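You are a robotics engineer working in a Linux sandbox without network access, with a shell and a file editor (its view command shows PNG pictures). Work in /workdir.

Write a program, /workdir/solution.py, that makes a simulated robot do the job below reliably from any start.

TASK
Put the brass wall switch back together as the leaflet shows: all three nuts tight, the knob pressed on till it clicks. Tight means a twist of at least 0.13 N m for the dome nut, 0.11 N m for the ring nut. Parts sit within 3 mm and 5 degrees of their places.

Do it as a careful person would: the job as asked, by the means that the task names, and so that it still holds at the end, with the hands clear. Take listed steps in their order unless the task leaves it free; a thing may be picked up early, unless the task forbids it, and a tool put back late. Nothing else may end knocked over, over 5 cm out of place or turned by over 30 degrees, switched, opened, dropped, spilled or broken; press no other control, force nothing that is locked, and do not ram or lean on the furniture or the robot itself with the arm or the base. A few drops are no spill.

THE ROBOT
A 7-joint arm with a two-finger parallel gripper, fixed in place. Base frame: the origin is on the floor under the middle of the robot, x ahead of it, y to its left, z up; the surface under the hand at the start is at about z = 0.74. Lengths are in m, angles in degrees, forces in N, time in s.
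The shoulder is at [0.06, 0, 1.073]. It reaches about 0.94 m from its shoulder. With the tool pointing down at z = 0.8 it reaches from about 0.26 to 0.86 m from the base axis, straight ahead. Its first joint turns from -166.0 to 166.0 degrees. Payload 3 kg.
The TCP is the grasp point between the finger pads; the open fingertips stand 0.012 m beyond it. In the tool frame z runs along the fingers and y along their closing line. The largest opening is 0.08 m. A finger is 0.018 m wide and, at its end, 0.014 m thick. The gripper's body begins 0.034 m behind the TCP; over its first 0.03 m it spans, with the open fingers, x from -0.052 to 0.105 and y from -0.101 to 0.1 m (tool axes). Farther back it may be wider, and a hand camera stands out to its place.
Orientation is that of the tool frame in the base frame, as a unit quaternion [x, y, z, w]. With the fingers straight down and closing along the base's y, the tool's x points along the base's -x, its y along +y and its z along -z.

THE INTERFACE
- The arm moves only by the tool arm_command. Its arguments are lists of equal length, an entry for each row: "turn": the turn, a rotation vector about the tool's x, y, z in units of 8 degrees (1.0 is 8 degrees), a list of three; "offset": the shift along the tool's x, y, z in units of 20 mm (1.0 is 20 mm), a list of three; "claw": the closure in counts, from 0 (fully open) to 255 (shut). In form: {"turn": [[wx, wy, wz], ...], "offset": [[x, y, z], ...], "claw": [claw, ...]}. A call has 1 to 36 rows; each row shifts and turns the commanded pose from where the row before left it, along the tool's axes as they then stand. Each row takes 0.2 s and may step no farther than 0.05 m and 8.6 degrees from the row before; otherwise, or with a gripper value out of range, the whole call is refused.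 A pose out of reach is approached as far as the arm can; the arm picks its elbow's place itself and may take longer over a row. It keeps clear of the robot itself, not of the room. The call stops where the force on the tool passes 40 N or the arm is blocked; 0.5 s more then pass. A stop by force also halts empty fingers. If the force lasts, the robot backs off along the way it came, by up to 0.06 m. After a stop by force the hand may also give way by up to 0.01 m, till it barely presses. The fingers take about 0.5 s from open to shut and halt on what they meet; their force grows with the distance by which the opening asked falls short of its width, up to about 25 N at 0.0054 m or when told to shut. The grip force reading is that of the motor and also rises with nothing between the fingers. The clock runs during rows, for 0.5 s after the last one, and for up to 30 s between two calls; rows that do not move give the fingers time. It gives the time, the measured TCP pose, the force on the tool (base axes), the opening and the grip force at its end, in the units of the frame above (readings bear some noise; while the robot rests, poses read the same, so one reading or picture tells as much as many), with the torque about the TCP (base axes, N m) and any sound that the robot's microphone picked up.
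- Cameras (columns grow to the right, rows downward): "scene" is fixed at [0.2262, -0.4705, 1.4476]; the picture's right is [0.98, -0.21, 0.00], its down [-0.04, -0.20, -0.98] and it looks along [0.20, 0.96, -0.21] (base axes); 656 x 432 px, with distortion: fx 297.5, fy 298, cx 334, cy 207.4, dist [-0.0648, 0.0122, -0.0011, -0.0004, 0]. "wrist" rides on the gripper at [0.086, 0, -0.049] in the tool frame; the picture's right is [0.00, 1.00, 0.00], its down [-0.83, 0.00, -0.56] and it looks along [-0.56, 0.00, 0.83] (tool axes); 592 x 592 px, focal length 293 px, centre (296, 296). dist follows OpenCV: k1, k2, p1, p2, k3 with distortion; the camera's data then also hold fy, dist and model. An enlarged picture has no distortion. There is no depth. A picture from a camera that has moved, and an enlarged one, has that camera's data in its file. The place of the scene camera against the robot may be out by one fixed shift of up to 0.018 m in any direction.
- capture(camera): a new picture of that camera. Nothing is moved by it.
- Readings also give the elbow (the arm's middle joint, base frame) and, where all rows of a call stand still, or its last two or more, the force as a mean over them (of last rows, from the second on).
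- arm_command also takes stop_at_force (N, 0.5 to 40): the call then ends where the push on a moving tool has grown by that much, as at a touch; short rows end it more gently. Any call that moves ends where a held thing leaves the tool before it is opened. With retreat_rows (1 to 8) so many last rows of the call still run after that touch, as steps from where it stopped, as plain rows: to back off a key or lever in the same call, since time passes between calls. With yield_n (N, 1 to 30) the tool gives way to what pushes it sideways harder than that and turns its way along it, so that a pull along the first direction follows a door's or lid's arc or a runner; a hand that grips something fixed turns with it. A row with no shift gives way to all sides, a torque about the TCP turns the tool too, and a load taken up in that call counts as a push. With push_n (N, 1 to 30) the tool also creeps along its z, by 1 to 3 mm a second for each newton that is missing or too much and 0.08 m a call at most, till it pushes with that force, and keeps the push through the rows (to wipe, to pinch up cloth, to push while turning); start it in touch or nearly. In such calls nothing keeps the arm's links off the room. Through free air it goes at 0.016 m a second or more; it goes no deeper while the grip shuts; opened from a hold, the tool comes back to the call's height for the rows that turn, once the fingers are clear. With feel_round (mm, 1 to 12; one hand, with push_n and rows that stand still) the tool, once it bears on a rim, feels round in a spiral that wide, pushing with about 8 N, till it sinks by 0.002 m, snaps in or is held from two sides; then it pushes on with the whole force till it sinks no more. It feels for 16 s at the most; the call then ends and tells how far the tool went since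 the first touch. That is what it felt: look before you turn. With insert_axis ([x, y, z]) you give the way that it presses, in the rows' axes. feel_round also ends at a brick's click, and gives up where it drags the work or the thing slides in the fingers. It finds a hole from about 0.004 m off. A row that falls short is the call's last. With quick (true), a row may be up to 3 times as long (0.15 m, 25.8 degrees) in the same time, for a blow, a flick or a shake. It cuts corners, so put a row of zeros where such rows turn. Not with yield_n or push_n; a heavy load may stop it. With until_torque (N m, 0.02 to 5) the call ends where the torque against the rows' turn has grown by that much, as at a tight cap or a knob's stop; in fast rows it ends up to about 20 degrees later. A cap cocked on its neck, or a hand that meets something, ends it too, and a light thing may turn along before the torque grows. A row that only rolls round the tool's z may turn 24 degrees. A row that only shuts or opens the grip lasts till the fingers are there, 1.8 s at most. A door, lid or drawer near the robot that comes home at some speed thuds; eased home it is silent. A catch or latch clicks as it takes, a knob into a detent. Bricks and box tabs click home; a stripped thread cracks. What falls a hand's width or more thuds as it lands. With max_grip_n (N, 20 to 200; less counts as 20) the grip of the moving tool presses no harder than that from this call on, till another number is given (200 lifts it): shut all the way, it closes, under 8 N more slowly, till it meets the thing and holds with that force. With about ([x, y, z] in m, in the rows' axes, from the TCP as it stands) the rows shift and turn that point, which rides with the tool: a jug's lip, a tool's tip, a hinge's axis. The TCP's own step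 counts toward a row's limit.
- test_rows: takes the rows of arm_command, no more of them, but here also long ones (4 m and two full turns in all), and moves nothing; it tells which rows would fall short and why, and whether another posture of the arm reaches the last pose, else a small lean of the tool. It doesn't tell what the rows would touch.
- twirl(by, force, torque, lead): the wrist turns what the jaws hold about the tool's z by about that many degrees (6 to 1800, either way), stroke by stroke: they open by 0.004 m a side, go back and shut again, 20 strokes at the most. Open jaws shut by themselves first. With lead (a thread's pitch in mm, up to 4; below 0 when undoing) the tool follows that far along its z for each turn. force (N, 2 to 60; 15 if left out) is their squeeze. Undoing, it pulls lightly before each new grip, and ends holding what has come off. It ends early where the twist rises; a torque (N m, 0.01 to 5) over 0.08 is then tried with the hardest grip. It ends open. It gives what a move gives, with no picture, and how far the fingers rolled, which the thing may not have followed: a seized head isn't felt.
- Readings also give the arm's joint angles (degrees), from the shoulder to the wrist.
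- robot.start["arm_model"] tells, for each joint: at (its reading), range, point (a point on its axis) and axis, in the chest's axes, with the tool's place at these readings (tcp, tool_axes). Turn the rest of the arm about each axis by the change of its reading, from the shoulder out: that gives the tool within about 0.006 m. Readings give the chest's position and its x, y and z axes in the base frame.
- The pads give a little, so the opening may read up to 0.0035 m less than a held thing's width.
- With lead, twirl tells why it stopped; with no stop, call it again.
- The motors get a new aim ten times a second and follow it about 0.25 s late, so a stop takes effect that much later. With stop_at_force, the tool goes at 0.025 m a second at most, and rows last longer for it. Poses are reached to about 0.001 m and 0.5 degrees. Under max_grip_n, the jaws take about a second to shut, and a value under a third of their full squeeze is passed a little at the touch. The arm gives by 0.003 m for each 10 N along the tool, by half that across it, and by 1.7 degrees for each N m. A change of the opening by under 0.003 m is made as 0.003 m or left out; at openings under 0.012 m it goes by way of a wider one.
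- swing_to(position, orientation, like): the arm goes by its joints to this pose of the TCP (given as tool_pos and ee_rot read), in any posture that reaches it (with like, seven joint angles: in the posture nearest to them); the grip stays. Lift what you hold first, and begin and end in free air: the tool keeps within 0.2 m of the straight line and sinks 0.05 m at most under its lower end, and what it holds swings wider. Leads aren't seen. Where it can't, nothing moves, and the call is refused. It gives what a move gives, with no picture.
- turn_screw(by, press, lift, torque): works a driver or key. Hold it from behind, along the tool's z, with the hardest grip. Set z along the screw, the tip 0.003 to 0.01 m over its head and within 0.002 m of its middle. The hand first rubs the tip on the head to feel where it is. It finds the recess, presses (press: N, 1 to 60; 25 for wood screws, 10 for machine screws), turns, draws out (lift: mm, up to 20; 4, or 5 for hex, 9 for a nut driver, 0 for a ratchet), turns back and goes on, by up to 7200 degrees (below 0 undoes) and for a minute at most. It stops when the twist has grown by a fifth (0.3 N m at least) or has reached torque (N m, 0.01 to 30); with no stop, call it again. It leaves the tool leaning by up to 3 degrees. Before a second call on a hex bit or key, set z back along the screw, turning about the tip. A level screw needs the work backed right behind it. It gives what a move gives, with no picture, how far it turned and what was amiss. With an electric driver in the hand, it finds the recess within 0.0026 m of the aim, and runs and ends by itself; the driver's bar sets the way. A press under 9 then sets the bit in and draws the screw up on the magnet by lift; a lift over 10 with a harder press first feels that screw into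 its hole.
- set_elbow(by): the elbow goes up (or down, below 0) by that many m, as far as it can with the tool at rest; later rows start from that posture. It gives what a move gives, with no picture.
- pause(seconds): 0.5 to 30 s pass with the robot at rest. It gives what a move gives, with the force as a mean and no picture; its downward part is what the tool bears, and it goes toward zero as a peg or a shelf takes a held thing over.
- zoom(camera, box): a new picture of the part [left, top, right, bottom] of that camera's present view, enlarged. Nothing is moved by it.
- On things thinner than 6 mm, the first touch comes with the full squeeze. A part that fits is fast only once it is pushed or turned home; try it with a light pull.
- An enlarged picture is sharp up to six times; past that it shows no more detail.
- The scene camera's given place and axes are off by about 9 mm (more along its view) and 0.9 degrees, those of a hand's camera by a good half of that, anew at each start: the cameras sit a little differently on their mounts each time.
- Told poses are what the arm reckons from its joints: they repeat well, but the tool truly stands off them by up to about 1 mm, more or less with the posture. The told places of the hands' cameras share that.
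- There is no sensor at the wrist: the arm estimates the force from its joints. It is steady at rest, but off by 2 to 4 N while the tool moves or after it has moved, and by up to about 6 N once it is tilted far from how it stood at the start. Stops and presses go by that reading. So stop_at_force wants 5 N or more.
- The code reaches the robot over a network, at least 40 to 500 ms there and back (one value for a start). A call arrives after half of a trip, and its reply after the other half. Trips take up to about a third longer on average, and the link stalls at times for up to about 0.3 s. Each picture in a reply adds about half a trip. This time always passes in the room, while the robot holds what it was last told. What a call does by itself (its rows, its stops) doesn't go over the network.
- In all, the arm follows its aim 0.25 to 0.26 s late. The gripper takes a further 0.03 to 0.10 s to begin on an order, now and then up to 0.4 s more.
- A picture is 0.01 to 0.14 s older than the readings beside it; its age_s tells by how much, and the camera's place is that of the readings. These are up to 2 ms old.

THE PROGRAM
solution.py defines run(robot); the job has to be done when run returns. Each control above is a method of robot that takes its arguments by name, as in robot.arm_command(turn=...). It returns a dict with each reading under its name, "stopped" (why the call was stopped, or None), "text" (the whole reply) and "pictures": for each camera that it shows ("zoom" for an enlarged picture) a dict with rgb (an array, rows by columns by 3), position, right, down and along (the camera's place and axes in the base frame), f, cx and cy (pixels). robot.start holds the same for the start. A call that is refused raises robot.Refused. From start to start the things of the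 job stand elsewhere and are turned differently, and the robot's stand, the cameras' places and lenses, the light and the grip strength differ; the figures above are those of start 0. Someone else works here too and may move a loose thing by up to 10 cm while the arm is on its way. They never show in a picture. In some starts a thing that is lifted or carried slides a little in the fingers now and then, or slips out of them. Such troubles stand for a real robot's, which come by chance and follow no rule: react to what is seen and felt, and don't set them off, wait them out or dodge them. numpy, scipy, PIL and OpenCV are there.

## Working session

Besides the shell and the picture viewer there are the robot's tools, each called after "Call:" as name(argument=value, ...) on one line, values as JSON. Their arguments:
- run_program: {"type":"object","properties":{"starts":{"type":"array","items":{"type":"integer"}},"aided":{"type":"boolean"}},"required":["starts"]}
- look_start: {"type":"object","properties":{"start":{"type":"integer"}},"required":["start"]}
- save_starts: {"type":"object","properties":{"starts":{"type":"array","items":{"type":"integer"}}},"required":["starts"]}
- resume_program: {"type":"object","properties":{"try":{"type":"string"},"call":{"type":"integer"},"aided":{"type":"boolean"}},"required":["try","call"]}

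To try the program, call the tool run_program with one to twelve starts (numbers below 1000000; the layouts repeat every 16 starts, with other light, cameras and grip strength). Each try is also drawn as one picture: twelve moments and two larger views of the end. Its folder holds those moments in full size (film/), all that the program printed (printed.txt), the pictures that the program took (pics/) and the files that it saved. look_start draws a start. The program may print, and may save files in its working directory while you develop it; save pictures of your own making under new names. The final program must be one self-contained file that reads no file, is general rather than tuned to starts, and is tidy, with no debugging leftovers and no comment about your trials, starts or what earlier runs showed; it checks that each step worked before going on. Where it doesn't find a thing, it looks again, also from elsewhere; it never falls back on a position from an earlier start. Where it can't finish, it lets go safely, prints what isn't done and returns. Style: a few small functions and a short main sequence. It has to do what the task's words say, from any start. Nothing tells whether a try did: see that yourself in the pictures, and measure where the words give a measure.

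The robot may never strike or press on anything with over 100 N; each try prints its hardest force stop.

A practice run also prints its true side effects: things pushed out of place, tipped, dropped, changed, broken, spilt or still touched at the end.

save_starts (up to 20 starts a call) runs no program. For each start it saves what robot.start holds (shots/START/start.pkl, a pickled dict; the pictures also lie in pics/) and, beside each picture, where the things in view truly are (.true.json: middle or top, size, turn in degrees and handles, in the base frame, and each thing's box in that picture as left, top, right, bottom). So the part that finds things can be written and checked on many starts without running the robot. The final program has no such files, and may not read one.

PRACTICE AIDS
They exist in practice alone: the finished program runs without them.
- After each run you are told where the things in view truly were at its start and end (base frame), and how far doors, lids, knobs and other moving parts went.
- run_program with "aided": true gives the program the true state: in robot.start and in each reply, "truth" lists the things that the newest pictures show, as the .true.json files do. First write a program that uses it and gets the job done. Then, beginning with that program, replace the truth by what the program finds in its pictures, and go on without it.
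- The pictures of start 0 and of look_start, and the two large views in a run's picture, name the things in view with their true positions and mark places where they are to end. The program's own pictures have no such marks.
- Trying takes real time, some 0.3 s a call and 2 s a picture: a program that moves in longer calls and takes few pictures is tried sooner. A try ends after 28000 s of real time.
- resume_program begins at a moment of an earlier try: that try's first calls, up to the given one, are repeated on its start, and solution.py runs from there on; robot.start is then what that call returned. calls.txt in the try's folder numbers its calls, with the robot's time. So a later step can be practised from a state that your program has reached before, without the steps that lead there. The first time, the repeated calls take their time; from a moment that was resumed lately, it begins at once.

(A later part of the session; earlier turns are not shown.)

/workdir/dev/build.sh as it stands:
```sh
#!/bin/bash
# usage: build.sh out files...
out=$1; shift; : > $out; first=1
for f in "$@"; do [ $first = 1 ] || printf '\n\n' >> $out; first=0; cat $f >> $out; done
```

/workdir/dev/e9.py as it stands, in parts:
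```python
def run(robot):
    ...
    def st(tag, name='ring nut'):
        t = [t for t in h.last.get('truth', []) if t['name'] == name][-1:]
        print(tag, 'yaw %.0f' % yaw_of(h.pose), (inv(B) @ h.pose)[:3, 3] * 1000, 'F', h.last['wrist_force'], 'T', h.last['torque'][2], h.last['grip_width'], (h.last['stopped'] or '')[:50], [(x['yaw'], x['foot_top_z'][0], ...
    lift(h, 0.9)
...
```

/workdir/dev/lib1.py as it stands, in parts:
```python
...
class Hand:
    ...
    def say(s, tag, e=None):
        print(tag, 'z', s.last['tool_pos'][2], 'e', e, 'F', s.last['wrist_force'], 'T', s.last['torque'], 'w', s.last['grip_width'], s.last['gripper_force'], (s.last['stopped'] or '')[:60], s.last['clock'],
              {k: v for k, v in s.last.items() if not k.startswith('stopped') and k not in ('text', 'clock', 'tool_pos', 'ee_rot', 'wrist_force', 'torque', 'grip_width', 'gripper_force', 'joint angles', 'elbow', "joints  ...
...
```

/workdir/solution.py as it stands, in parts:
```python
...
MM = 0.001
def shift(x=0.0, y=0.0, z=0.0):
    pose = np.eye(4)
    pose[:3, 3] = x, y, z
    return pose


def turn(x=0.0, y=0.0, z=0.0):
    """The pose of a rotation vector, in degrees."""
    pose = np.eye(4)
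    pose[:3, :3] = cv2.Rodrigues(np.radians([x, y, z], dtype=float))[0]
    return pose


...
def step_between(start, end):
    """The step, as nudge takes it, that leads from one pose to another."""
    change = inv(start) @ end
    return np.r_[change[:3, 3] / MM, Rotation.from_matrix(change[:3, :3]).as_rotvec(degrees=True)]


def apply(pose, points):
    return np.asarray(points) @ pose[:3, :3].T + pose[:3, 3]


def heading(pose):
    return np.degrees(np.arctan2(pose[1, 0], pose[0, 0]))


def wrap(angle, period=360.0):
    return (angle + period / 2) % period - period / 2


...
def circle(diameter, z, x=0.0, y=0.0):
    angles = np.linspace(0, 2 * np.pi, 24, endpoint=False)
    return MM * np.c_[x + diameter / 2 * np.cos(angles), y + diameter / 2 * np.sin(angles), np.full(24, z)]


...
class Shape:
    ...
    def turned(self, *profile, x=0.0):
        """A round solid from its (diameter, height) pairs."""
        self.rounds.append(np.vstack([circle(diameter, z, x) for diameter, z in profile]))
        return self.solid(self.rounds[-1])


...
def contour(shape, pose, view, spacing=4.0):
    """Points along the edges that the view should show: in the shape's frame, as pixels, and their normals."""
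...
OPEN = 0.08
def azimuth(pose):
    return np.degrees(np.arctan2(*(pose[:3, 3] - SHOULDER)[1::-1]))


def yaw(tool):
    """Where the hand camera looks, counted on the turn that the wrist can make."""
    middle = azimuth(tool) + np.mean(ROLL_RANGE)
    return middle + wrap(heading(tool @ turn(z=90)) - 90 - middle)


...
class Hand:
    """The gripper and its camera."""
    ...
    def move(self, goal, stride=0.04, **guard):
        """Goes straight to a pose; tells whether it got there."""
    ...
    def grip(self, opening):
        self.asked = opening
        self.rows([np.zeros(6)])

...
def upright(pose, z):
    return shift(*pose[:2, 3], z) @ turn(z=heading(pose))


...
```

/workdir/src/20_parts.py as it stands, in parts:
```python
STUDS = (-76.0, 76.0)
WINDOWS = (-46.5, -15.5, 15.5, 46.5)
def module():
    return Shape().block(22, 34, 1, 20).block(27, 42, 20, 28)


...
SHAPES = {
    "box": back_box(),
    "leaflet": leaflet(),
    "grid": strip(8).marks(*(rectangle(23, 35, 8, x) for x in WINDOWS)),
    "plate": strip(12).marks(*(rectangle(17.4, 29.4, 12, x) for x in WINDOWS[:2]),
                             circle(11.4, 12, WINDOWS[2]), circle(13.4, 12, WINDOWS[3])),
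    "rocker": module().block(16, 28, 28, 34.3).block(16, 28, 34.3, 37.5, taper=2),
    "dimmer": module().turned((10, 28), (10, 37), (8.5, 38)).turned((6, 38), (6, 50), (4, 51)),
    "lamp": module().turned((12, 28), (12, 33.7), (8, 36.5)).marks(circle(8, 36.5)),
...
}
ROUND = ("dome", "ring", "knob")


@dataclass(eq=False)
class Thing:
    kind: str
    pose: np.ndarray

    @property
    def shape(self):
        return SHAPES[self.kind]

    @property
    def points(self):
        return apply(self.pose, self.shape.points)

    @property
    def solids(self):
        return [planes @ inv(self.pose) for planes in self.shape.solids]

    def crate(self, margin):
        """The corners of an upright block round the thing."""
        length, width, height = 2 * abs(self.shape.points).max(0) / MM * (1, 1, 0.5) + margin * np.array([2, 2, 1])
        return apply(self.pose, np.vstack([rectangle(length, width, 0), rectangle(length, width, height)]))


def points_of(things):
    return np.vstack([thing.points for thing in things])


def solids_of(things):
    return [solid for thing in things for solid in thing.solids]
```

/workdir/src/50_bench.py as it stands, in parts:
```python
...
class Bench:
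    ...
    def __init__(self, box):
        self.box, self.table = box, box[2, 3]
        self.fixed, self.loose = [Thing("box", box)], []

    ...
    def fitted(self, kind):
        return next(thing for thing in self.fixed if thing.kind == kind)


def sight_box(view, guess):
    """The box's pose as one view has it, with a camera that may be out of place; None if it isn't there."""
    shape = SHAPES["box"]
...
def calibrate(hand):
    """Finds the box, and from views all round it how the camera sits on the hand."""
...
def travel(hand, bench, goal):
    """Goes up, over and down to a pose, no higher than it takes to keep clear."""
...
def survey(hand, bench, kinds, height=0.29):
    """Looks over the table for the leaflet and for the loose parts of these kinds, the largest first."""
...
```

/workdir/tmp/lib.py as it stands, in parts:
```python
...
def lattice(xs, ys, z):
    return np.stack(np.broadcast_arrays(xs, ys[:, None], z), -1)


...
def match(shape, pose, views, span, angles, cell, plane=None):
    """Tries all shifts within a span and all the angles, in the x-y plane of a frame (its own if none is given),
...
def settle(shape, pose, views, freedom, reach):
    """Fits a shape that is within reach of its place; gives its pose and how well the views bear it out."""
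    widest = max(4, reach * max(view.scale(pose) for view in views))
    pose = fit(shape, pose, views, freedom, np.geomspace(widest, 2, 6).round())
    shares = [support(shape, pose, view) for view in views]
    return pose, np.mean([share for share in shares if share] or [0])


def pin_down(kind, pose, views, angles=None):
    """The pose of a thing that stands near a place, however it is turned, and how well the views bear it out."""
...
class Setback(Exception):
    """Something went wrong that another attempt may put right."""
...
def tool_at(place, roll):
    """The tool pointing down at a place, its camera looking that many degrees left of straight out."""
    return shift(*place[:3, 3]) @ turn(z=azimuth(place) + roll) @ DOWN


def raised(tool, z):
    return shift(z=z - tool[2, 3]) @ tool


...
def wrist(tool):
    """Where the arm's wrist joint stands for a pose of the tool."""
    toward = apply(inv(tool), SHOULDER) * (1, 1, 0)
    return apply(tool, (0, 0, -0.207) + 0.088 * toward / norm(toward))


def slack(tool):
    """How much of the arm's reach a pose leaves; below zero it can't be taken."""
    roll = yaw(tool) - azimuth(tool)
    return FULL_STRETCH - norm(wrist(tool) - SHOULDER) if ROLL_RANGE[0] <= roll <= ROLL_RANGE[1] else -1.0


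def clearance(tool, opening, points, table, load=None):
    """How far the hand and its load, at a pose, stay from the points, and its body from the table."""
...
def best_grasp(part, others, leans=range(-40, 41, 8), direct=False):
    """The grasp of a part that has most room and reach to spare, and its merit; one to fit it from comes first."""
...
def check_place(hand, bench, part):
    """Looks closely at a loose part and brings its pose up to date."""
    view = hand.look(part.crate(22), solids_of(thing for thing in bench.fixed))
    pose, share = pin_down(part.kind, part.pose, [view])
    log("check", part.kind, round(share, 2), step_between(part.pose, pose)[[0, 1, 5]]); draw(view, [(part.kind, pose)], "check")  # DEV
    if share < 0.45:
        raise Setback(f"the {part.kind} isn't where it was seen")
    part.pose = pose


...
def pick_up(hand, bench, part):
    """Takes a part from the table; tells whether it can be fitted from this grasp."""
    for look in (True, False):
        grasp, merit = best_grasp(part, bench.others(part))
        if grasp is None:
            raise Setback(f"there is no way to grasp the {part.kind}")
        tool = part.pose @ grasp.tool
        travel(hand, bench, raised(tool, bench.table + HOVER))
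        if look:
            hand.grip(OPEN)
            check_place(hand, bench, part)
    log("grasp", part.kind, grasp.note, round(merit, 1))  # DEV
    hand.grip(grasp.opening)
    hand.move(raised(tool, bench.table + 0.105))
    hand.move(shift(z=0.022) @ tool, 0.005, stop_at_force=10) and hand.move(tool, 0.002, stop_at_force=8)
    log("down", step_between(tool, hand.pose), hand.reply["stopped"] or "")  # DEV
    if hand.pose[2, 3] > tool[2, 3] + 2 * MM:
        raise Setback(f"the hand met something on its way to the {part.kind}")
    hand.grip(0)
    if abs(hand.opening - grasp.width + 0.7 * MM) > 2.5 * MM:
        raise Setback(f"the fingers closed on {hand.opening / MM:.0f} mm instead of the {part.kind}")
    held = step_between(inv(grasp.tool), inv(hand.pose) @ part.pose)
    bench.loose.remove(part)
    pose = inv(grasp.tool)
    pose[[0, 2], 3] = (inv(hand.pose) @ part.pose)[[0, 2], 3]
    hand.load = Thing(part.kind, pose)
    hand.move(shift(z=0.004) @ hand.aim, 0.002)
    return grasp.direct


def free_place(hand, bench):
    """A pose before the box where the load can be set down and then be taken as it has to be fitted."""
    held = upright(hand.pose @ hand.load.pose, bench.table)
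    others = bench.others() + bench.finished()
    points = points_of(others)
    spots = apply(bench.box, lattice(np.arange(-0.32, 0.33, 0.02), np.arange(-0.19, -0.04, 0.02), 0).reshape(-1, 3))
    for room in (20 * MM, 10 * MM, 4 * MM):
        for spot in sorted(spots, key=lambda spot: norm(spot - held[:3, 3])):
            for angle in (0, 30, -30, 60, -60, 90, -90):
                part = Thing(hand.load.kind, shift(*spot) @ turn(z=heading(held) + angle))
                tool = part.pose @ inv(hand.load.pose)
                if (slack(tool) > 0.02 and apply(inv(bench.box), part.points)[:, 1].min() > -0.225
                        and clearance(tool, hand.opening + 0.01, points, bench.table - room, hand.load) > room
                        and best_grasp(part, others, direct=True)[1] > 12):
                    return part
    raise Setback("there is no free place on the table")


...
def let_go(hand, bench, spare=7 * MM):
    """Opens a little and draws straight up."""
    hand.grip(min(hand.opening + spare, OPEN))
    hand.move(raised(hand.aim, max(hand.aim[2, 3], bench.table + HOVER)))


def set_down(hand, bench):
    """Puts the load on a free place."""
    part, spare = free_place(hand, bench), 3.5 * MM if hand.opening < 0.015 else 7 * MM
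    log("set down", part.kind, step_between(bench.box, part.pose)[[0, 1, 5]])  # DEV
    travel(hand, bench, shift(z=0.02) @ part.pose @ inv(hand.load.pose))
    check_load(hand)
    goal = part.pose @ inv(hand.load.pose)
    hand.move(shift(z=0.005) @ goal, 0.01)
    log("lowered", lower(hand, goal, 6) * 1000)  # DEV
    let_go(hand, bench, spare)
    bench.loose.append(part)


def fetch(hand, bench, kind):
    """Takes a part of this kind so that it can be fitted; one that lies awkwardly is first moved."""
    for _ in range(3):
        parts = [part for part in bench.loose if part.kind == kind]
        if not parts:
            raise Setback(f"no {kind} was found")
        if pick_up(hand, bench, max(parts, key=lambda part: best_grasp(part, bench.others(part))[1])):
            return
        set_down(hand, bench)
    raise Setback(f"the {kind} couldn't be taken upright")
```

View /workdir/tmp/a.png

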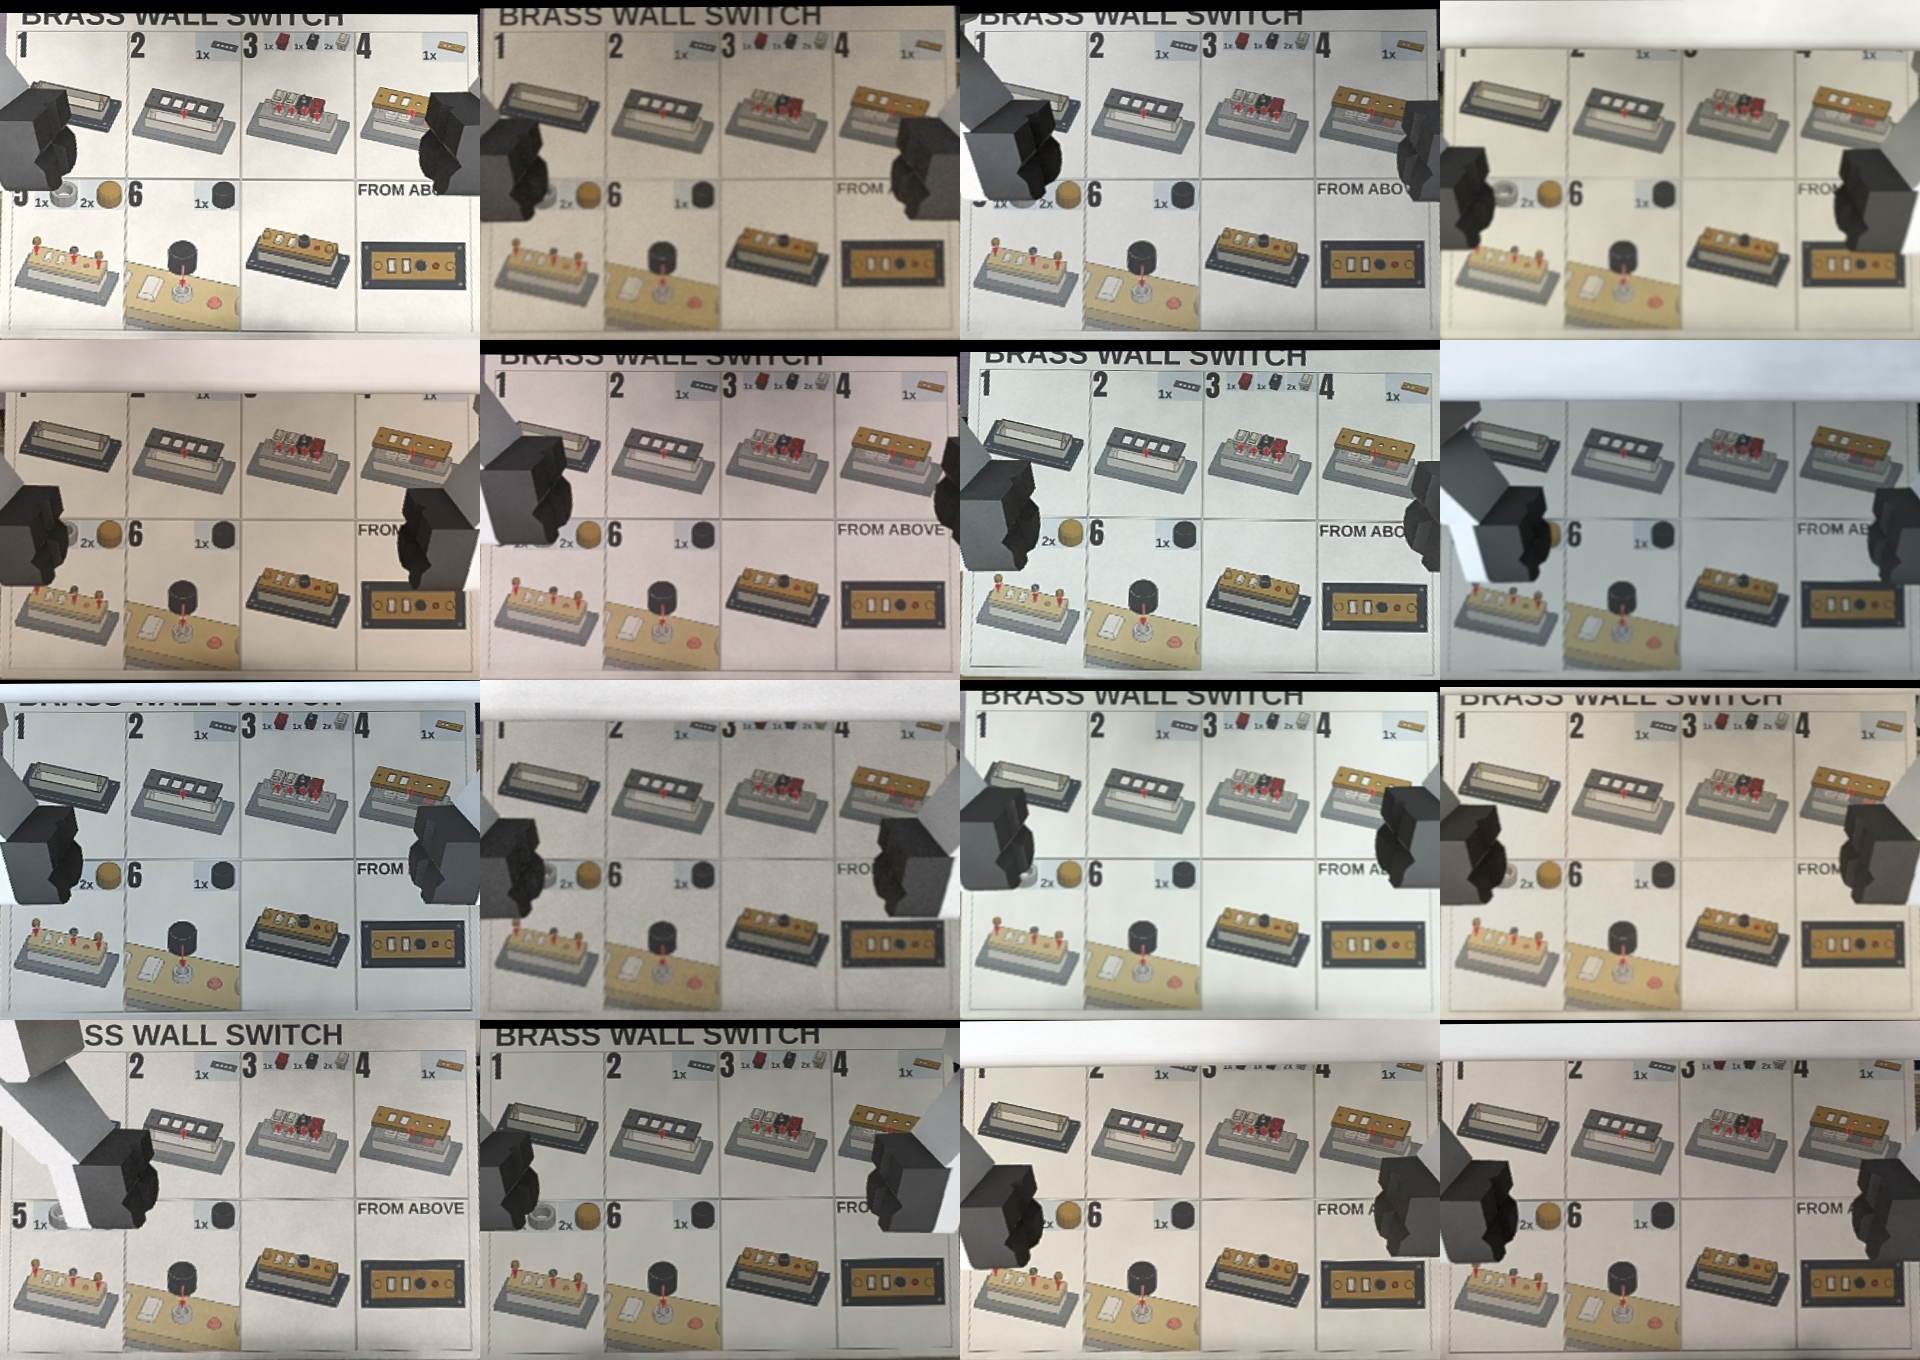

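```bash
cd /workdir && python - <<'E'
import re
p='src/20_parts.py'; s=open(p).read()
s=s.replace('module().turned((10, 28), (10, 37), (8.5, 38)).turned((6, 38), (6, 50), (4, 51))','module().turned((10, 28), (10, 39.5), (8.5, 41)).turned((6, 41), (6, 50), (4, 51))')
s=s.replace('''ROUND = ("dome", "ring", "knob")
''','''ROUND = ("dome", "ring", "knob")
PITCH = {"dome": 0.8 * MM, "ring": 1.5 * MM}


@dataclass(eq=False)
class Step:
    """A part's seat along the box and over the table, the thing that guides it there, and the height at which its
    foot meets that thing (mm)."""
    kind: str
    x: float
    z: float
    guide: str
    entry: float

    def seat(self, box):
        return box @ shift(self.x * MM, 0, self.z * MM)


STEPS = [Step("grid", 0, 43, "box", 70),
         *(Step(kind, x, 31, "grid", 51) for kind, x in zip(("rocker", "rocker", "dimmer", "lamp"), WINDOWS)),
         Step("plate", 0, 51, "box", 72),
         Step("ring", WINDOWS[2], 63, "dimmer", 72.3),
         *(Step("dome", x, 63, "plate", 68) for x in STUDS),
         Step("knob", WINDOWS[2], 72, "dimmer", 82)]
''')
open(p,'w').write(s)
p='src/50_bench.py'; s=open(p).read()
s=s.replace('''        return next(thing for thing in self.fixed if thing.kind == kind)
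''','''        return next(thing for thing in self.fixed if thing.kind == kind)

    def finished(self):
        return [Thing(step.kind, step.seat(self.box)) for step in STEPS]
''')
open(p,'w').write(s)
E
cat > src/60_handling.py <<'E'
HOVER = 0.135


def check_place(hand, bench, part):
    """Looks closely at a loose part and brings its pose up to date."""
    view = hand.look(part.crate(22), solids_of(bench.fixed))
    pose, share = pin_down(part.kind, part.pose, [view])
    log("check", part.kind, round(share, 2), step_between(part.pose, pose)[[0, 1, 5]]); draw(view, [(part.kind, pose)], "check")  # DEV
    if share < 0.45:
        raise Setback(f"the {part.kind} isn't where it was seen")
    part.pose = pose


def check_load(hand, bench):
    """Looks at the held part, which may have slid between the pads, and brings its pose up to date."""
    load, tool = hand.load, hand.pose
    held = Thing(load.kind, tool @ load.pose)
    view = hand.look(held.crate(6), solids_of(bench.fixed))
    along_pads = abs(load.pose[1, :3]) < 0.7
    freedom = np.where(along_pads, (1, 1, 0.3), 0.3).tolist() + np.where(along_pads, 0.3, 1).tolist()
    pose, share = settle(held.shape, held.pose, [view], freedom, MM)
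    log("load", load.kind, round(share, 2), step_between(held.pose, pose), hand.opening, truth(load.kind, pose)); draw(view, [(load.kind, pose)], "load")  # DEV
    if share < 0.45:
        slid = match(held.shape, held.pose, [view], 0.008, np.arange(-20, 21, 2), 0.5 * MM, tool @ turn(x=90))
        slid, more = settle(held.shape, slid, [view], np.multiply(freedom, 3), MM)
        log("slid", round(more, 2), step_between(held.pose, slid)); draw(view, [(load.kind, slid)], "slid")  # DEV
        pose = slid if more > share else pose
    load.pose = inv(tool) @ pose


def pick_up(hand, bench, part):
    """Takes a part from the table; tells whether it can be fitted from this grasp."""
    for look in (True, False):
        grasp, merit = best_grasp(part, bench.others(part))
        if grasp is None:
            raise Setback(f"there is no way to grasp the {part.kind}")
        tool = part.pose @ grasp.tool
        travel(hand, bench, raised(tool, bench.table + HOVER))
        if look:
            hand.grip(OPEN)
            check_place(hand, bench, part)
    log("grasp", part.kind, grasp.note, round(merit, 1), truth(part.kind, part.pose))  # DEV
    hand.grip(grasp.opening)
    hand.move(raised(tool, bench.table + 0.105))
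    if hand.move(shift(z=0.022) @ tool, 0.005, stop_at_force=10):
        hand.move(tool, 0.002, stop_at_force=8)
    log("down", step_between(tool, hand.pose), hand.reply["stopped"] or "")  # DEV
    if hand.pose[2, 3] > tool[2, 3] + 2 * MM:
        raise Setback(f"the hand met something on its way to the {part.kind}")
    hand.grip(0)
    log("width", hand.opening, hand.reply["gripper_force"])  # DEV
    if abs(hand.opening - grasp.width + 0.7 * MM) > 2.5 * MM:
        raise Setback(f"the fingers closed on {hand.opening / MM:.0f} mm instead of the {part.kind}")
    bench.loose.remove(part)
    hand.load = Thing(part.kind, inv(grasp.tool))
    hand.load.pose[[0, 2], 3] = (inv(hand.pose) @ part.pose)[[0, 2], 3]
    hand.move(shift(z=0.004) @ hand.aim, 0.002)
    return grasp.direct


def free_place(hand, bench):
    """A pose before the box where the load can be set down and then be taken as it has to be fitted."""
    held = upright(hand.pose @ hand.load.pose, bench.table)
    others = bench.others() + bench.finished()
    points = points_of(others)
    spots = apply(bench.box, lattice(np.arange(-0.32, 0.33, 0.02), np.arange(-0.19, -0.04, 0.02), 0).reshape(-1, 3))
    for room in (20 * MM, 10 * MM, 4 * MM):
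        for spot in sorted(spots, key=lambda spot: norm(spot - held[:3, 3])):
            for angle in (0, 30, -30, 60, -60, 90, -90):
                part = Thing(hand.load.kind, shift(*spot) @ turn(z=heading(held) + angle))
                tool = part.pose @ inv(hand.load.pose)
                if (slack(tool) > 0.02 and apply(inv(bench.box), part.points)[:, 1].min() > -0.225
                        and clearance(tool, hand.opening + 0.01, points, bench.table - room, hand.load) > room
                        and best_grasp(part, others, direct=True)[1] > 12):
                    return part
    raise Setback("there is no free place on the table")


def lower(hand, z, force=7):
    """Lowers the tool straight till it bears on something, at most a little past a height; gives what is left."""
    hand.move(raised(hand.aim, z - 0.001 - force * 0.3 * MM), 0.0012, stop_at_force=force)
    log("lower", round((hand.pose[2, 3] - z) * 1000, 1), hand.reply["wrist_force"], bool(hand.reply["stopped"]))  # DEV
    return hand.pose[2, 3] - z


def let_go(hand, bench):
    """Opens a little and draws straight up."""
    hand.grip(min(hand.opening + (3.5 if hand.opening < 0.015 else 7) * MM, OPEN))
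    hand.move(raised(hand.aim, max(hand.aim[2, 3], bench.table + HOVER)))


def set_down(hand, bench):
    """Puts the load on a free place."""
    part = free_place(hand, bench)
    log("set down", part.kind, step_between(bench.box, part.pose)[[0, 1, 5]])  # DEV
    travel(hand, bench, shift(z=0.045) @ part.pose @ inv(hand.load.pose))
    check_load(hand, bench)
    goal = part.pose @ inv(hand.load.pose)
    if hand.move(shift(z=0.005) @ goal, 0.004, stop_at_force=8):
        lower(hand, goal[2, 3], 6)
    let_go(hand, bench)
    bench.loose.append(part)


def merit(part, others):
    return best_grasp(part, [thing for thing in others if thing is not part])[1]


def clear_the_way(hand, bench):
    """Moves those parts away from the box that the growing assembly would hem in."""
    for part in list(bench.loose):
        later = bench.fixed + bench.finished()[:[step.kind for step in STEPS].index(part.kind)]
        if merit(part, later) < min(merit(part, bench.others()) - 1, 6):
            log("early", part.kind, merit(part, later), merit(part, bench.others()))  # DEV
            pick_up(hand, bench, part)
            set_down(hand, bench)


def fetch(hand, bench, kind):
    """Takes a part of this kind so that it can be fitted. One that lies awkwardly, or its neighbour, is first moved."""
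    for _ in range(4):
        part = max((part for part in bench.loose if part.kind == kind), key=lambda part: merit(part, bench.others()), default=None)
        if part is None:
            raise Setback(f"no {kind} was found")
        if merit(part, bench.others()) < min(merit(part, bench.fixed) - 3, 3):
            part = max((other for other in bench.loose if other is not part),
                       key=lambda other: min(merit(part, bench.others(other)), merit(other, bench.others())))
        if pick_up(hand, bench, part) and part.kind == kind:
            return
        set_down(hand, bench)
    raise Setback(f"the {kind} couldn't be taken upright")
E
cat > src/70_fitting.py <<'E'
OVER = 88 * MM
FULL_TURN = (186, -94)
NEAR_MISSES = [(0, 0), (0, 0), (1, 0), (-1, 0), (0, 1), (0, -1), (2, 0), (-2, 0)]


def refit(hand, bench, thing, points, freedom):
    """The pose of a thing on the box as it looks from here, and how well the view bears it out."""
    held = [Thing(hand.load.kind, hand.pose @ hand.load.pose)] if hand.load else []
    view = hand.look(points, solids_of(other for other in bench.fixed + held if other is not thing))
    pose, share = settle(thing.shape, thing.pose, [view], freedom, 1.2 * MM)
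    log("refit", thing.kind, round(share, 2), step_between(thing.pose, pose), truth(thing.kind, pose)); draw(view, [(thing.kind, pose)], "refit")  # DEV
    return pose, share


def holding_at(hand, seat):
    """The tool's pose that has the load on its seat, turned as suits the wrist."""
    kind = hand.load.kind
    angles = range(0, 360, 2) if kind in ROUND else [0] if kind == "plate" else [0, 180]
    tools = [seat @ turn(z=angle) @ inv(hand.load.pose) for angle in angles]
    return min(tools, key=lambda tool: abs(yaw(tool) - azimuth(tool) - (FULL_TURN[0] if kind in PITCH else 90)))


def line_up(hand, bench, step):
    """Brings the load over its seat and looks at it and at its guide; gives the seat as it is seen from there."""
    seat, guide = step.seat(bench.box), bench.fitted(step.guide)
    travel(hand, bench, holding_at(hand, raised(seat, bench.table + OVER)))
    check_load(hand, bench)
    pose, share = refit(hand, bench, guide, guide.crate(2), (1, 1, 0.2, 0.05, 0.05, 0.3))
    return raised(upright(pose, 0) @ inv(upright(guide.pose, 0)) @ bench.seats.get(step.guide, np.eye(4)) @ seat, seat[2, 3]) if share > 0.3 else seat


def bring_home(hand, bench, step):
    """Lowers the load onto its seat, or a nut or the knob onto its spindle; gives the pose of the seat."""
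    depth = (step.entry - step.z) * MM
    for miss in NEAR_MISSES:
        seat = line_up(hand, bench, step) @ shift(*np.multiply(miss, MM))
        goal = holding_at(hand, seat)
        hand.move(raised(goal, hand.aim[2, 3]))
        hand.move(shift(z=depth + 0.004) @ goal, 0.003, stop_at_force=8)
        log("entry", step_between(goal, hand.pose), hand.reply["stopped"] or "")  # DEV
        rest = goal[2, 3] + depth * (step.kind in ROUND)
        if any(lower(hand, rest, 5 if step.kind in ROUND else 7) < 1.3 * MM for _ in range(1 if step.kind in ROUND else 3)):
            return seat
    raise Setback(f"the {step.kind} wouldn't go onto its seat")


def height_over_seat(hand, bench, part, step):
    """Looks at a part on the box, brings its pose up to date and tells how high over its seat it stands."""
    freedom = (0.15, 0.15, 3, 0.01, 0.01, 0.01) if part.kind in ROUND else (1, 1, 1, 1, 1, 1)
    part.pose, share = refit(hand, bench, part, part.crate(6), freedom)
    return (inv(step.seat(bench.box)) @ part.pose)[2, 3] if share > 0.3 else np.inf


def fit_part(hand, bench, step):
    fetch(hand, bench, step.kind)
    seat = bring_home(hand, bench, step)
    if step.kind in PITCH:
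        seat = start_thread(hand, seat)
    elif step.kind == "knob":
        push_knob(hand, seat)
    let_go(hand, bench)
    bench.fixed.append(Thing(step.kind, seat))
    if step.kind not in ROUND:
        height_over_seat(hand, bench, bench.fixed[-1], step)
        bench.seats[step.kind] = upright(bench.fixed[-1].pose, 0) @ inv(upright(step.seat(bench.box), 0))


def start_thread(hand, seat):
    """Gives the held nut its first turn; tells where it then stands."""
    nut, sink = raised(seat, (hand.pose @ hand.load.pose)[2, 3]), PITCH[hand.load.kind] * np.ptp(FULL_TURN) / 360
    poses = [nut @ shift(z=-(sink + 0.5 * MM) * share) @ turn(z=-np.ptp(FULL_TURN) * share) @ inv(nut) @ hand.aim for share in np.linspace(0, 1, 36)]
    hand.rows([step_between(*pair) for pair in zip(poses, poses[1:])])
    hand.aim = hand.pose
    log("started", hand.reply["wrist_force"], hand.reply["stopped"] or "", truth(hand.load.kind, nut))  # DEV
    return nut @ shift(z=-sink)


def strokes(hand, nut, tips, rolls, count):
    """Turns a nut stroke by stroke between two rolls of the wrist, with the fingertips at a height."""
    start, sweep = tool_at(raised(nut.pose, tips + TIPS), rolls[0]), rolls[0] - rolls[1]
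    rows = int(np.ceil(sweep / 23.5))
    forth, rest, wide = [(0, 0, 0, 0, 0, sweep / rows)] * rows, [np.zeros(6)], 0.0235
    for pose in (raised(start, hand.aim[2, 3]), start):
        hand.move(pose)
    for number in range(count):
        back = list(-np.array(forth)) + rest if number else []
        if not hand.rows(back + rest + forth + 2 * rest, [wide] * len(back) + [0] * (rows + 2) + [wide]):
            hand.aim = hand.pose
            raise Setback(f"the hand was stopped in turning the {nut.kind} nut")
        log("stroke", step_between(tool_at(start, rolls[1]), hand.pose), hand.reply["wrist_force"], truth(nut.kind, nut.pose))  # DEV
    hand.aim = start @ turn(z=sweep)


def tighten(hand, bench, step):
    """Runs a nut down by long strokes over the switches, then by short ones between them till the fingers slip."""
    nut, seat, pitch = bench.fixed[-1], step.seat(bench.box), PITCH[step.kind]
    across = wrap(heading(bench.box) + 180 - azimuth(seat))
    hand.grip(0.0235)
    travel(hand, bench, tool_at(raised(nut.pose, bench.table + 0.11), FULL_TURN[0]))
    for _ in range(8):
        left = height_over_seat(hand, bench, nut, step)
        count = min(int((left - (2 if step.kind == "ring" else 0.6) * MM) / pitch * 360 / np.ptp(FULL_TURN) + 0.5), 2)
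        log("left", left * 1000, count)  # DEV
        if count < 1:
            break
        strokes(hand, nut, max(nut.pose[2, 3] + 1.5 * MM, bench.table + 0.0708), FULL_TURN, count)
        nut.pose = nut.pose @ shift(z=-count * pitch * np.ptp(FULL_TURN) / 360)
    strokes(hand, nut, seat[2, 3] + 2.5 * MM, (across + 28, across - 28), int((left + 0.5 * MM) / pitch * 360 / 56) + 4)
    nut.pose = raised(nut.pose, seat[2, 3])
    log("left at last", height_over_seat(hand, bench, nut, step) * 1000)  # DEV
    let_go(hand, bench)


def push_knob(hand, seat):
    lower(hand, holding_at(hand, seat)[2, 3] - 0.002, 28)
E
cat > src/90_main.py <<'E'
def run(robot):
    hand, bench = Hand(robot), None
    jobs = [(job, step) for step in STEPS for job in (fit_part, tighten)[:1 + (step.kind in PITCH)]]
    for attempt in range(4):
        try:
            bench = bench or calibrate(hand)
            if hand.load:
                set_down(hand, bench)
            let_go(hand, bench)
            survey(hand, bench, [step.kind for job, step in jobs if job is fit_part])
            clear_the_way(hand, bench)
            while jobs:
                job, step = jobs[0]
                log("=====", job.__name__, step.kind); keep(hand, bench, len(jobs))  # DEV
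                job(hand, bench, step)
                jobs.pop(0)
            break
        except (Setback, robot.Refused) as trouble:
            print("Setback:", trouble)
            log("SETBACK", trouble)  # DEV
    hand.move(raised(hand.aim, bench.table + 0.25))
    print("Not done: " + ", ".join(f"{job.__name__} {step.kind}" for job, step in jobs) if jobs else "The switch is together.")
E
sed -i 's/        self.fixed, self.loose = \[Thing("box", box)\], \[\]/        self.fixed, self.loose, self.seats = [Thing("box", box)], [], {}/' src/50_bench.py
cat > dev/helper.py <<'E'
import pickle, time, traceback
np.set_printoptions(precision=2, suppress=True, linewidth=200)
DEVSTATE = dict(calls=0, last={}, t0=time.time(), n=0)
NAMES = dict(grid='switch grid', rocker='rocker switch', dimmer='dimmer module', lamp='pilot lamp', plate='brass cover plate', dome='dome nut', ring='ring nut', knob='dimmer knob')
KNOWN = {'stopped', 'text', 'clock', 'tool_pos', 'ee_rot', 'wrist_force', 'mean force', 'torque', 'grip_width', 'gripper_force', 'joint angles', 'elbow', "joints allow a turn about the tool's z of", 'chest position', 'chest axes', 'truth', 'pictures', 'arm_model'}


def log(*a):
    with open('log.txt', 'a') as f:
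        print('%4d %6.1f %5d' % (DEVSTATE['calls'], DEVSTATE['last'].get('clock', 0), time.time() - DEVSTATE['t0']), *a, file=f)


def draw(view, items, tag):
    im = view.rgb.copy()
    for kind, T in items:
        for u in contour(SHAPES[kind], T, view, 7)[1]: cv2.circle(im, tuple((u * 16).astype(int)), 14, (0, 255, 0), -1, cv2.LINE_AA, 4)
    cv2.imwrite('%04d_%s_%s.jpg' % (DEVSTATE['calls'], tag, items[0][0]), im[..., ::-1], [1, 88])
    with open('views.pkl', 'ab') as f:
        pickle.dump(dict(call=DEVSTATE['calls'], tag=tag, items=items, correction=view.correction, blockers=view.blockers, last={k: v for k, v in DEVSTATE['last'].items() if k in ('tool_pos', 'ee_rot', 'grip_width', 'truth')}), f)


def truth(kind, pose):
    c = [t for t in DEVSTATE['last'].get('truth', []) if t['name'] == NAMES.get(kind)]
    if not c: return ''
    t = min(c, key=lambda t: norm(np.array(t['centre']) - pose[:3, 3]))
    mid = apply(pose, [0, 0, SHAPES[kind].points[:, 2].max() / 2])
    return 'TRUE d=%s yaw %s (%.0f) tilt %s foot %s' % ((np.array(t['centre']) - mid) * 1000, t['yaw'], heading(pose), t['tilt'], t['foot_top_z'][0])


def keep(hand, bench, left):
    state = dict(left=left, correction=hand.correction, mount=hand.mount, aim=hand.aim, asked=hand.asked, box=bench.box,
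                 fixed=[(t.kind, t.pose) for t in bench.fixed], loose=[(t.kind, t.pose) for t in bench.loose],
                 more={k: v for k, v in vars(bench).items() if k not in ('box', 'table', 'fixed', 'loose')}, f=DEVSTATE['f'])
    pickle.dump(state, open('state_%04d.pkl' % DEVSTATE['calls'], 'wb'))


class Spy:
    def __init__(self, robot):
        self.robot, self.start, self.Refused = robot, robot.start, robot.Refused
        DEVSTATE['last'] = robot.start
        DEVSTATE['f'] = robot.start.get('pictures', {}).get('wrist', {}).get('f')

    def __getattr__(self, name):
        def call(**kw):
            r = getattr(self.robot, name)(**kw)
            DEVSTATE['calls'] += 1; DEVSTATE['last'] = r
            extra = {k: v for k, v in r.items() if k not in KNOWN}
            if extra: log('EXTRA', extra)
            if r.get('stopped') and 'changed by as much' not in r['stopped']: log('STOPPED', r['stopped'], r.get('wrist_force'))
            return r
        return call


real_run = run


def run(robot):
    try:
        real_run(Spy(robot))
    except Exception:
        log(traceback.format_exc()); print(traceback.format_exc()[-600:])
E
dev/build.sh solution.py src/[0-9]* dev/helper.py && python -c "import solution" && python -m pyflakes solution.py 2>&1 | head
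```

```text
python3.13: No module named pyflakes
```

```bash
cd /workdir && python - <<'E'
p='src/70_fitting.py'; s=open(p).read()
s=s.replace('''    return raised(upright(pose, 0) @ inv(upright(guide.pose, 0)) @ bench.seats.get(step.guide, np.eye(4)) @ seat, seat[2, 3]) if share > 0.3 else seat
''','''    return upright(pose if share > 0.3 else guide.pose, seat[2, 3]) @ shift(0 if step.guide == "dimmer" else step.x * MM)
''')
s=s.replace('''        bench.seats[step.kind] = upright(bench.fixed[-1].pose, 0) @ inv(upright(step.seat(bench.box), 0))
''','')
open(p,'w').write(s)
p='src/20_parts.py'; s=open(p).read()
s=s.replace('Step("dome", x, 63, "plate", 68)','Step("dome", x, 63, "box", 68)')
open(p,'w').write(s)
p='src/50_bench.py'; s=open(p).read()
s=s.replace('self.fixed, self.loose, self.seats = [Thing("box", box)], [], {}','self.fixed, self.loose = [Thing("box", box)], []')
open(p,'w').write(s)
E
dev/build.sh solution.py src/[0-9]* dev/helper.py && python -c "import solution"
```

```text
(no output)
```

Call:
run_program(starts=[0,4,9], aided=true)

```text
start 0: the program ran to its end; ended at 409 s after 220 calls; force stops 0; side effects: none; picture: runs/019_start0/film.png
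truly, at the start (base frame, m): switch grid middle [0.227, 0.677, 0.744], turned 51.0 degrees; rocker switch middle [0.3, 0.531, 0.759], turned 118.0 degrees; rocker switch middle [0.308, 0.387, 0.759], turned -137.0 degrees; dimmer module middle [0.551, 0.47, 0.766], turned -57.0 degrees; pilot lamp middle [0.38, 0.591, 0.759], turned 115.0 degrees; brass cover plate middle [0.719, 0.221, 0.746], turned 36.0 degrees; dome nut middle [0.365, 0.44, 0.747], turned 166.0 degrees; dome nut middle [0.279, 0.448, 0.747], turned 37.0 degrees; ring nut middle [0.596, 0.348, 0.744], turned -143.0 degrees; dimmer knob middle [0.566, 0.188, 0.75], turned 117.0 degrees
truly, at the end (base frame, m): switch grid middle [0.488, 0.432, 0.787], turned 135.0 degrees; rocker switch middle [0.455, 0.465, 0.79], turned 135.0 degrees; rocker switch middle [0.477, 0.443, 0.79], turned -45.0 degrees; dimmer module middle [0.499, 0.421, 0.797], turned -46.0 degrees; pilot lamp middle [0.521, 0.399, 0.79], turned 135.0 degrees; brass cover plate middle [0.488, 0.432, 0.797], turned -45.0 degrees; dome nut middle [0.365, 0.44, 0.747], turned 166.0 degrees; dome nut middle [0.279, 0.448, 0.747], turned 37.0 degrees; ring nut middle [0.499, 0.421, 0.815], turned -164.0 degrees; dimmer knob middle [0.566, 0.188, 0.75], turned 117.0 degrees; leaflet middle [0.642, 0.591, 0.873], turned -45.0 degrees
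Traceback (most recent call last):
  File "solution.py", line 1059, in run
    real_run(Spy(robot))
    ~~~~~~~~^^^^^^^^^^^^
  File "solution.py", line 991, in run
    job(hand, bench, step)
    ~~~^^^^^^^^^^^^^^^^^^^
  File "solution.py", line 961, in tighten
    count = min(int((left - (2 if step.kind == "ring" else 0.6) * MM) / pitch * 360 / np.ptp(FULL_TURN) + 0.5), 2)
                ~~~^^^^^^^^^^^^^^^^^^^^^^^^^^^^^^^^^^^^^^^^^^^^^^^^^^^^^^^^^^^^^^^^^^^^^^^^^^^^^^^^^^^^^^^^^^^
OverflowError: cannot convert float infinity to integer

start 4: the program ran to its end; ended at 363 s after 156 calls; force stops 0; side effects: none; picture: runs/019_start4/film.png
truly, at the start (base frame, m): switch grid middle [0.397, 0.627, 0.744], turned 137.0 degrees; rocker switch middle [0.196, 0.535, 0.759], turned -61.0 degrees; rocker switch middle [0.51, 0.159, 0.759], turned 9.0 degrees; dimmer module middle [0.351, 0.35, 0.766], turned -141.0 degrees; pilot lamp middle [0.579, 0.465, 0.759], turned 70.0 degrees; brass cover plate middle [0.601, 0.178, 0.746], turned 138.0 degrees; dome nut middle [0.456, 0.19, 0.747], turned -87.0 degrees; dome nut middle [0.66, 0.277, 0.747], turned -114.0 degrees; ring nut middle [0.521, 0.3, 0.744], turned -107.0 degrees; dimmer knob middle [0.836, 0.161, 0.75], turned -20.0 degrees
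truly, at the end (base frame, m): switch grid middle [0.524, 0.396, 0.787], turned -45.0 degrees; rocker switch middle [0.491, 0.429, 0.79], turned -45.0 degrees; rocker switch middle [0.513, 0.407, 0.79], turned 135.0 degrees; dimmer module middle [0.42, 0.37, 0.766], turned -90.0 degrees; pilot lamp middle [0.579, 0.465, 0.759], turned 70.0 degrees; brass cover plate middle [0.601, 0.178, 0.746], turned 138.0 degrees; dome nut middle [0.66, 0.277, 0.747], turned -114.0 degrees; ring nut middle [0.521, 0.3, 0.744], turned -107.0 degrees; dimmer knob middle [0.836, 0.161, 0.75], turned -20.0 degrees; leaflet middle [0.692, 0.565, 0.873], turned -45.0 degrees
Setback: no rocker was found
Setback: no rocker was found
Setback: no rocker was found
Setback: a part slipped out of the fingers
Not done: fit_part dimmer, fit_part lamp, fit_part plate, fit_part ring, tighten ring, fit_part dome, tighten dome, fit_part dome, tighten dome, fit_part knob

start 9: the program ran to its end; ended at 970 s after 409 calls; force stops 0; side effects: none; picture: runs/019_start9/film.png
truly, at the start (base frame, m): switch grid middle [0.395, 0.668, 0.744], turned 27.0 degrees; rocker switch middle [0.221, 0.666, 0.759], turned 124.0 degrees; rocker switch middle [0.41, 0.394, 0.759], turned 163.0 degrees; dimmer module middle [0.267, 0.539, 0.766], turned 48.0 degrees; pilot lamp middle [0.455, 0.589, 0.759], turned 9.0 degrees; brass cover plate middle [0.7, 0.143, 0.746], turned -41.0 degrees; dome nut middle [0.562, 0.525, 0.747], turned 160.0 degrees; dome nut middle [0.543, 0.316, 0.747], turned -109.0 degrees; ring nut middle [0.411, 0.292, 0.744], turned -1.0 degrees; dimmer knob middle [0.785, 0.327, 0.75], turned -53.0 degrees
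truly, at the end (base frame, m): switch grid middle [0.559, 0.431, 0.787], turned 135.0 degrees; rocker switch middle [0.526, 0.464, 0.79], turned 135.0 degrees; rocker switch middle [0.548, 0.442, 0.79], turned -45.0 degrees; dimmer module middle [0.57, 0.42, 0.797], turned 133.0 degrees; pilot lamp middle [0.591, 0.399, 0.79], turned 135.0 degrees; brass cover plate middle [0.559, 0.431, 0.797], turned -45.0 degrees; dome nut middle [0.616, 0.401, 0.812], turned -146.0 degrees; dome nut middle [0.505, 0.485, 0.811], turned 67.0 degrees; ring nut middle [0.57, 0.42, 0.807], turned -101.0 degrees; dimmer knob middle [0.785, 0.327, 0.75], turned -53.0 degrees; leaflet middle [0.727, 0.6, 0.873], turned -45.0 degrees
Setback: the box wasn't seen from all sides
Setback: a part slipped out of the fingers
Traceback (most recent call last):
  File "solution.py", line 1059, in run
    real_run(Spy(robot))
    ~~~~~~~~^^^^^^^^^^^^
  File "solution.py", line 991, in run
    job(hand, bench, step)
    ~~~^^^^^^^^^^^^^^^^^^^
  File "solution.py", line 961, in tighten
    count = min(int((left - (2 if step.kind == "ring" else 0.6) * MM) / pitch * 360 / np.ptp(FULL_TURN) + 0.5), 2)
                ~~~^^^^^^^^^^^^^^^^^^^^^^^^^^^^^^^^^^^^^^^^^^^^^^^^^^^^^^^^^^^^^^^^^^^^^^^^^^^^^^^^^^^^^^^^^^^
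OverflowError: cannot convert float infinity to integer
```

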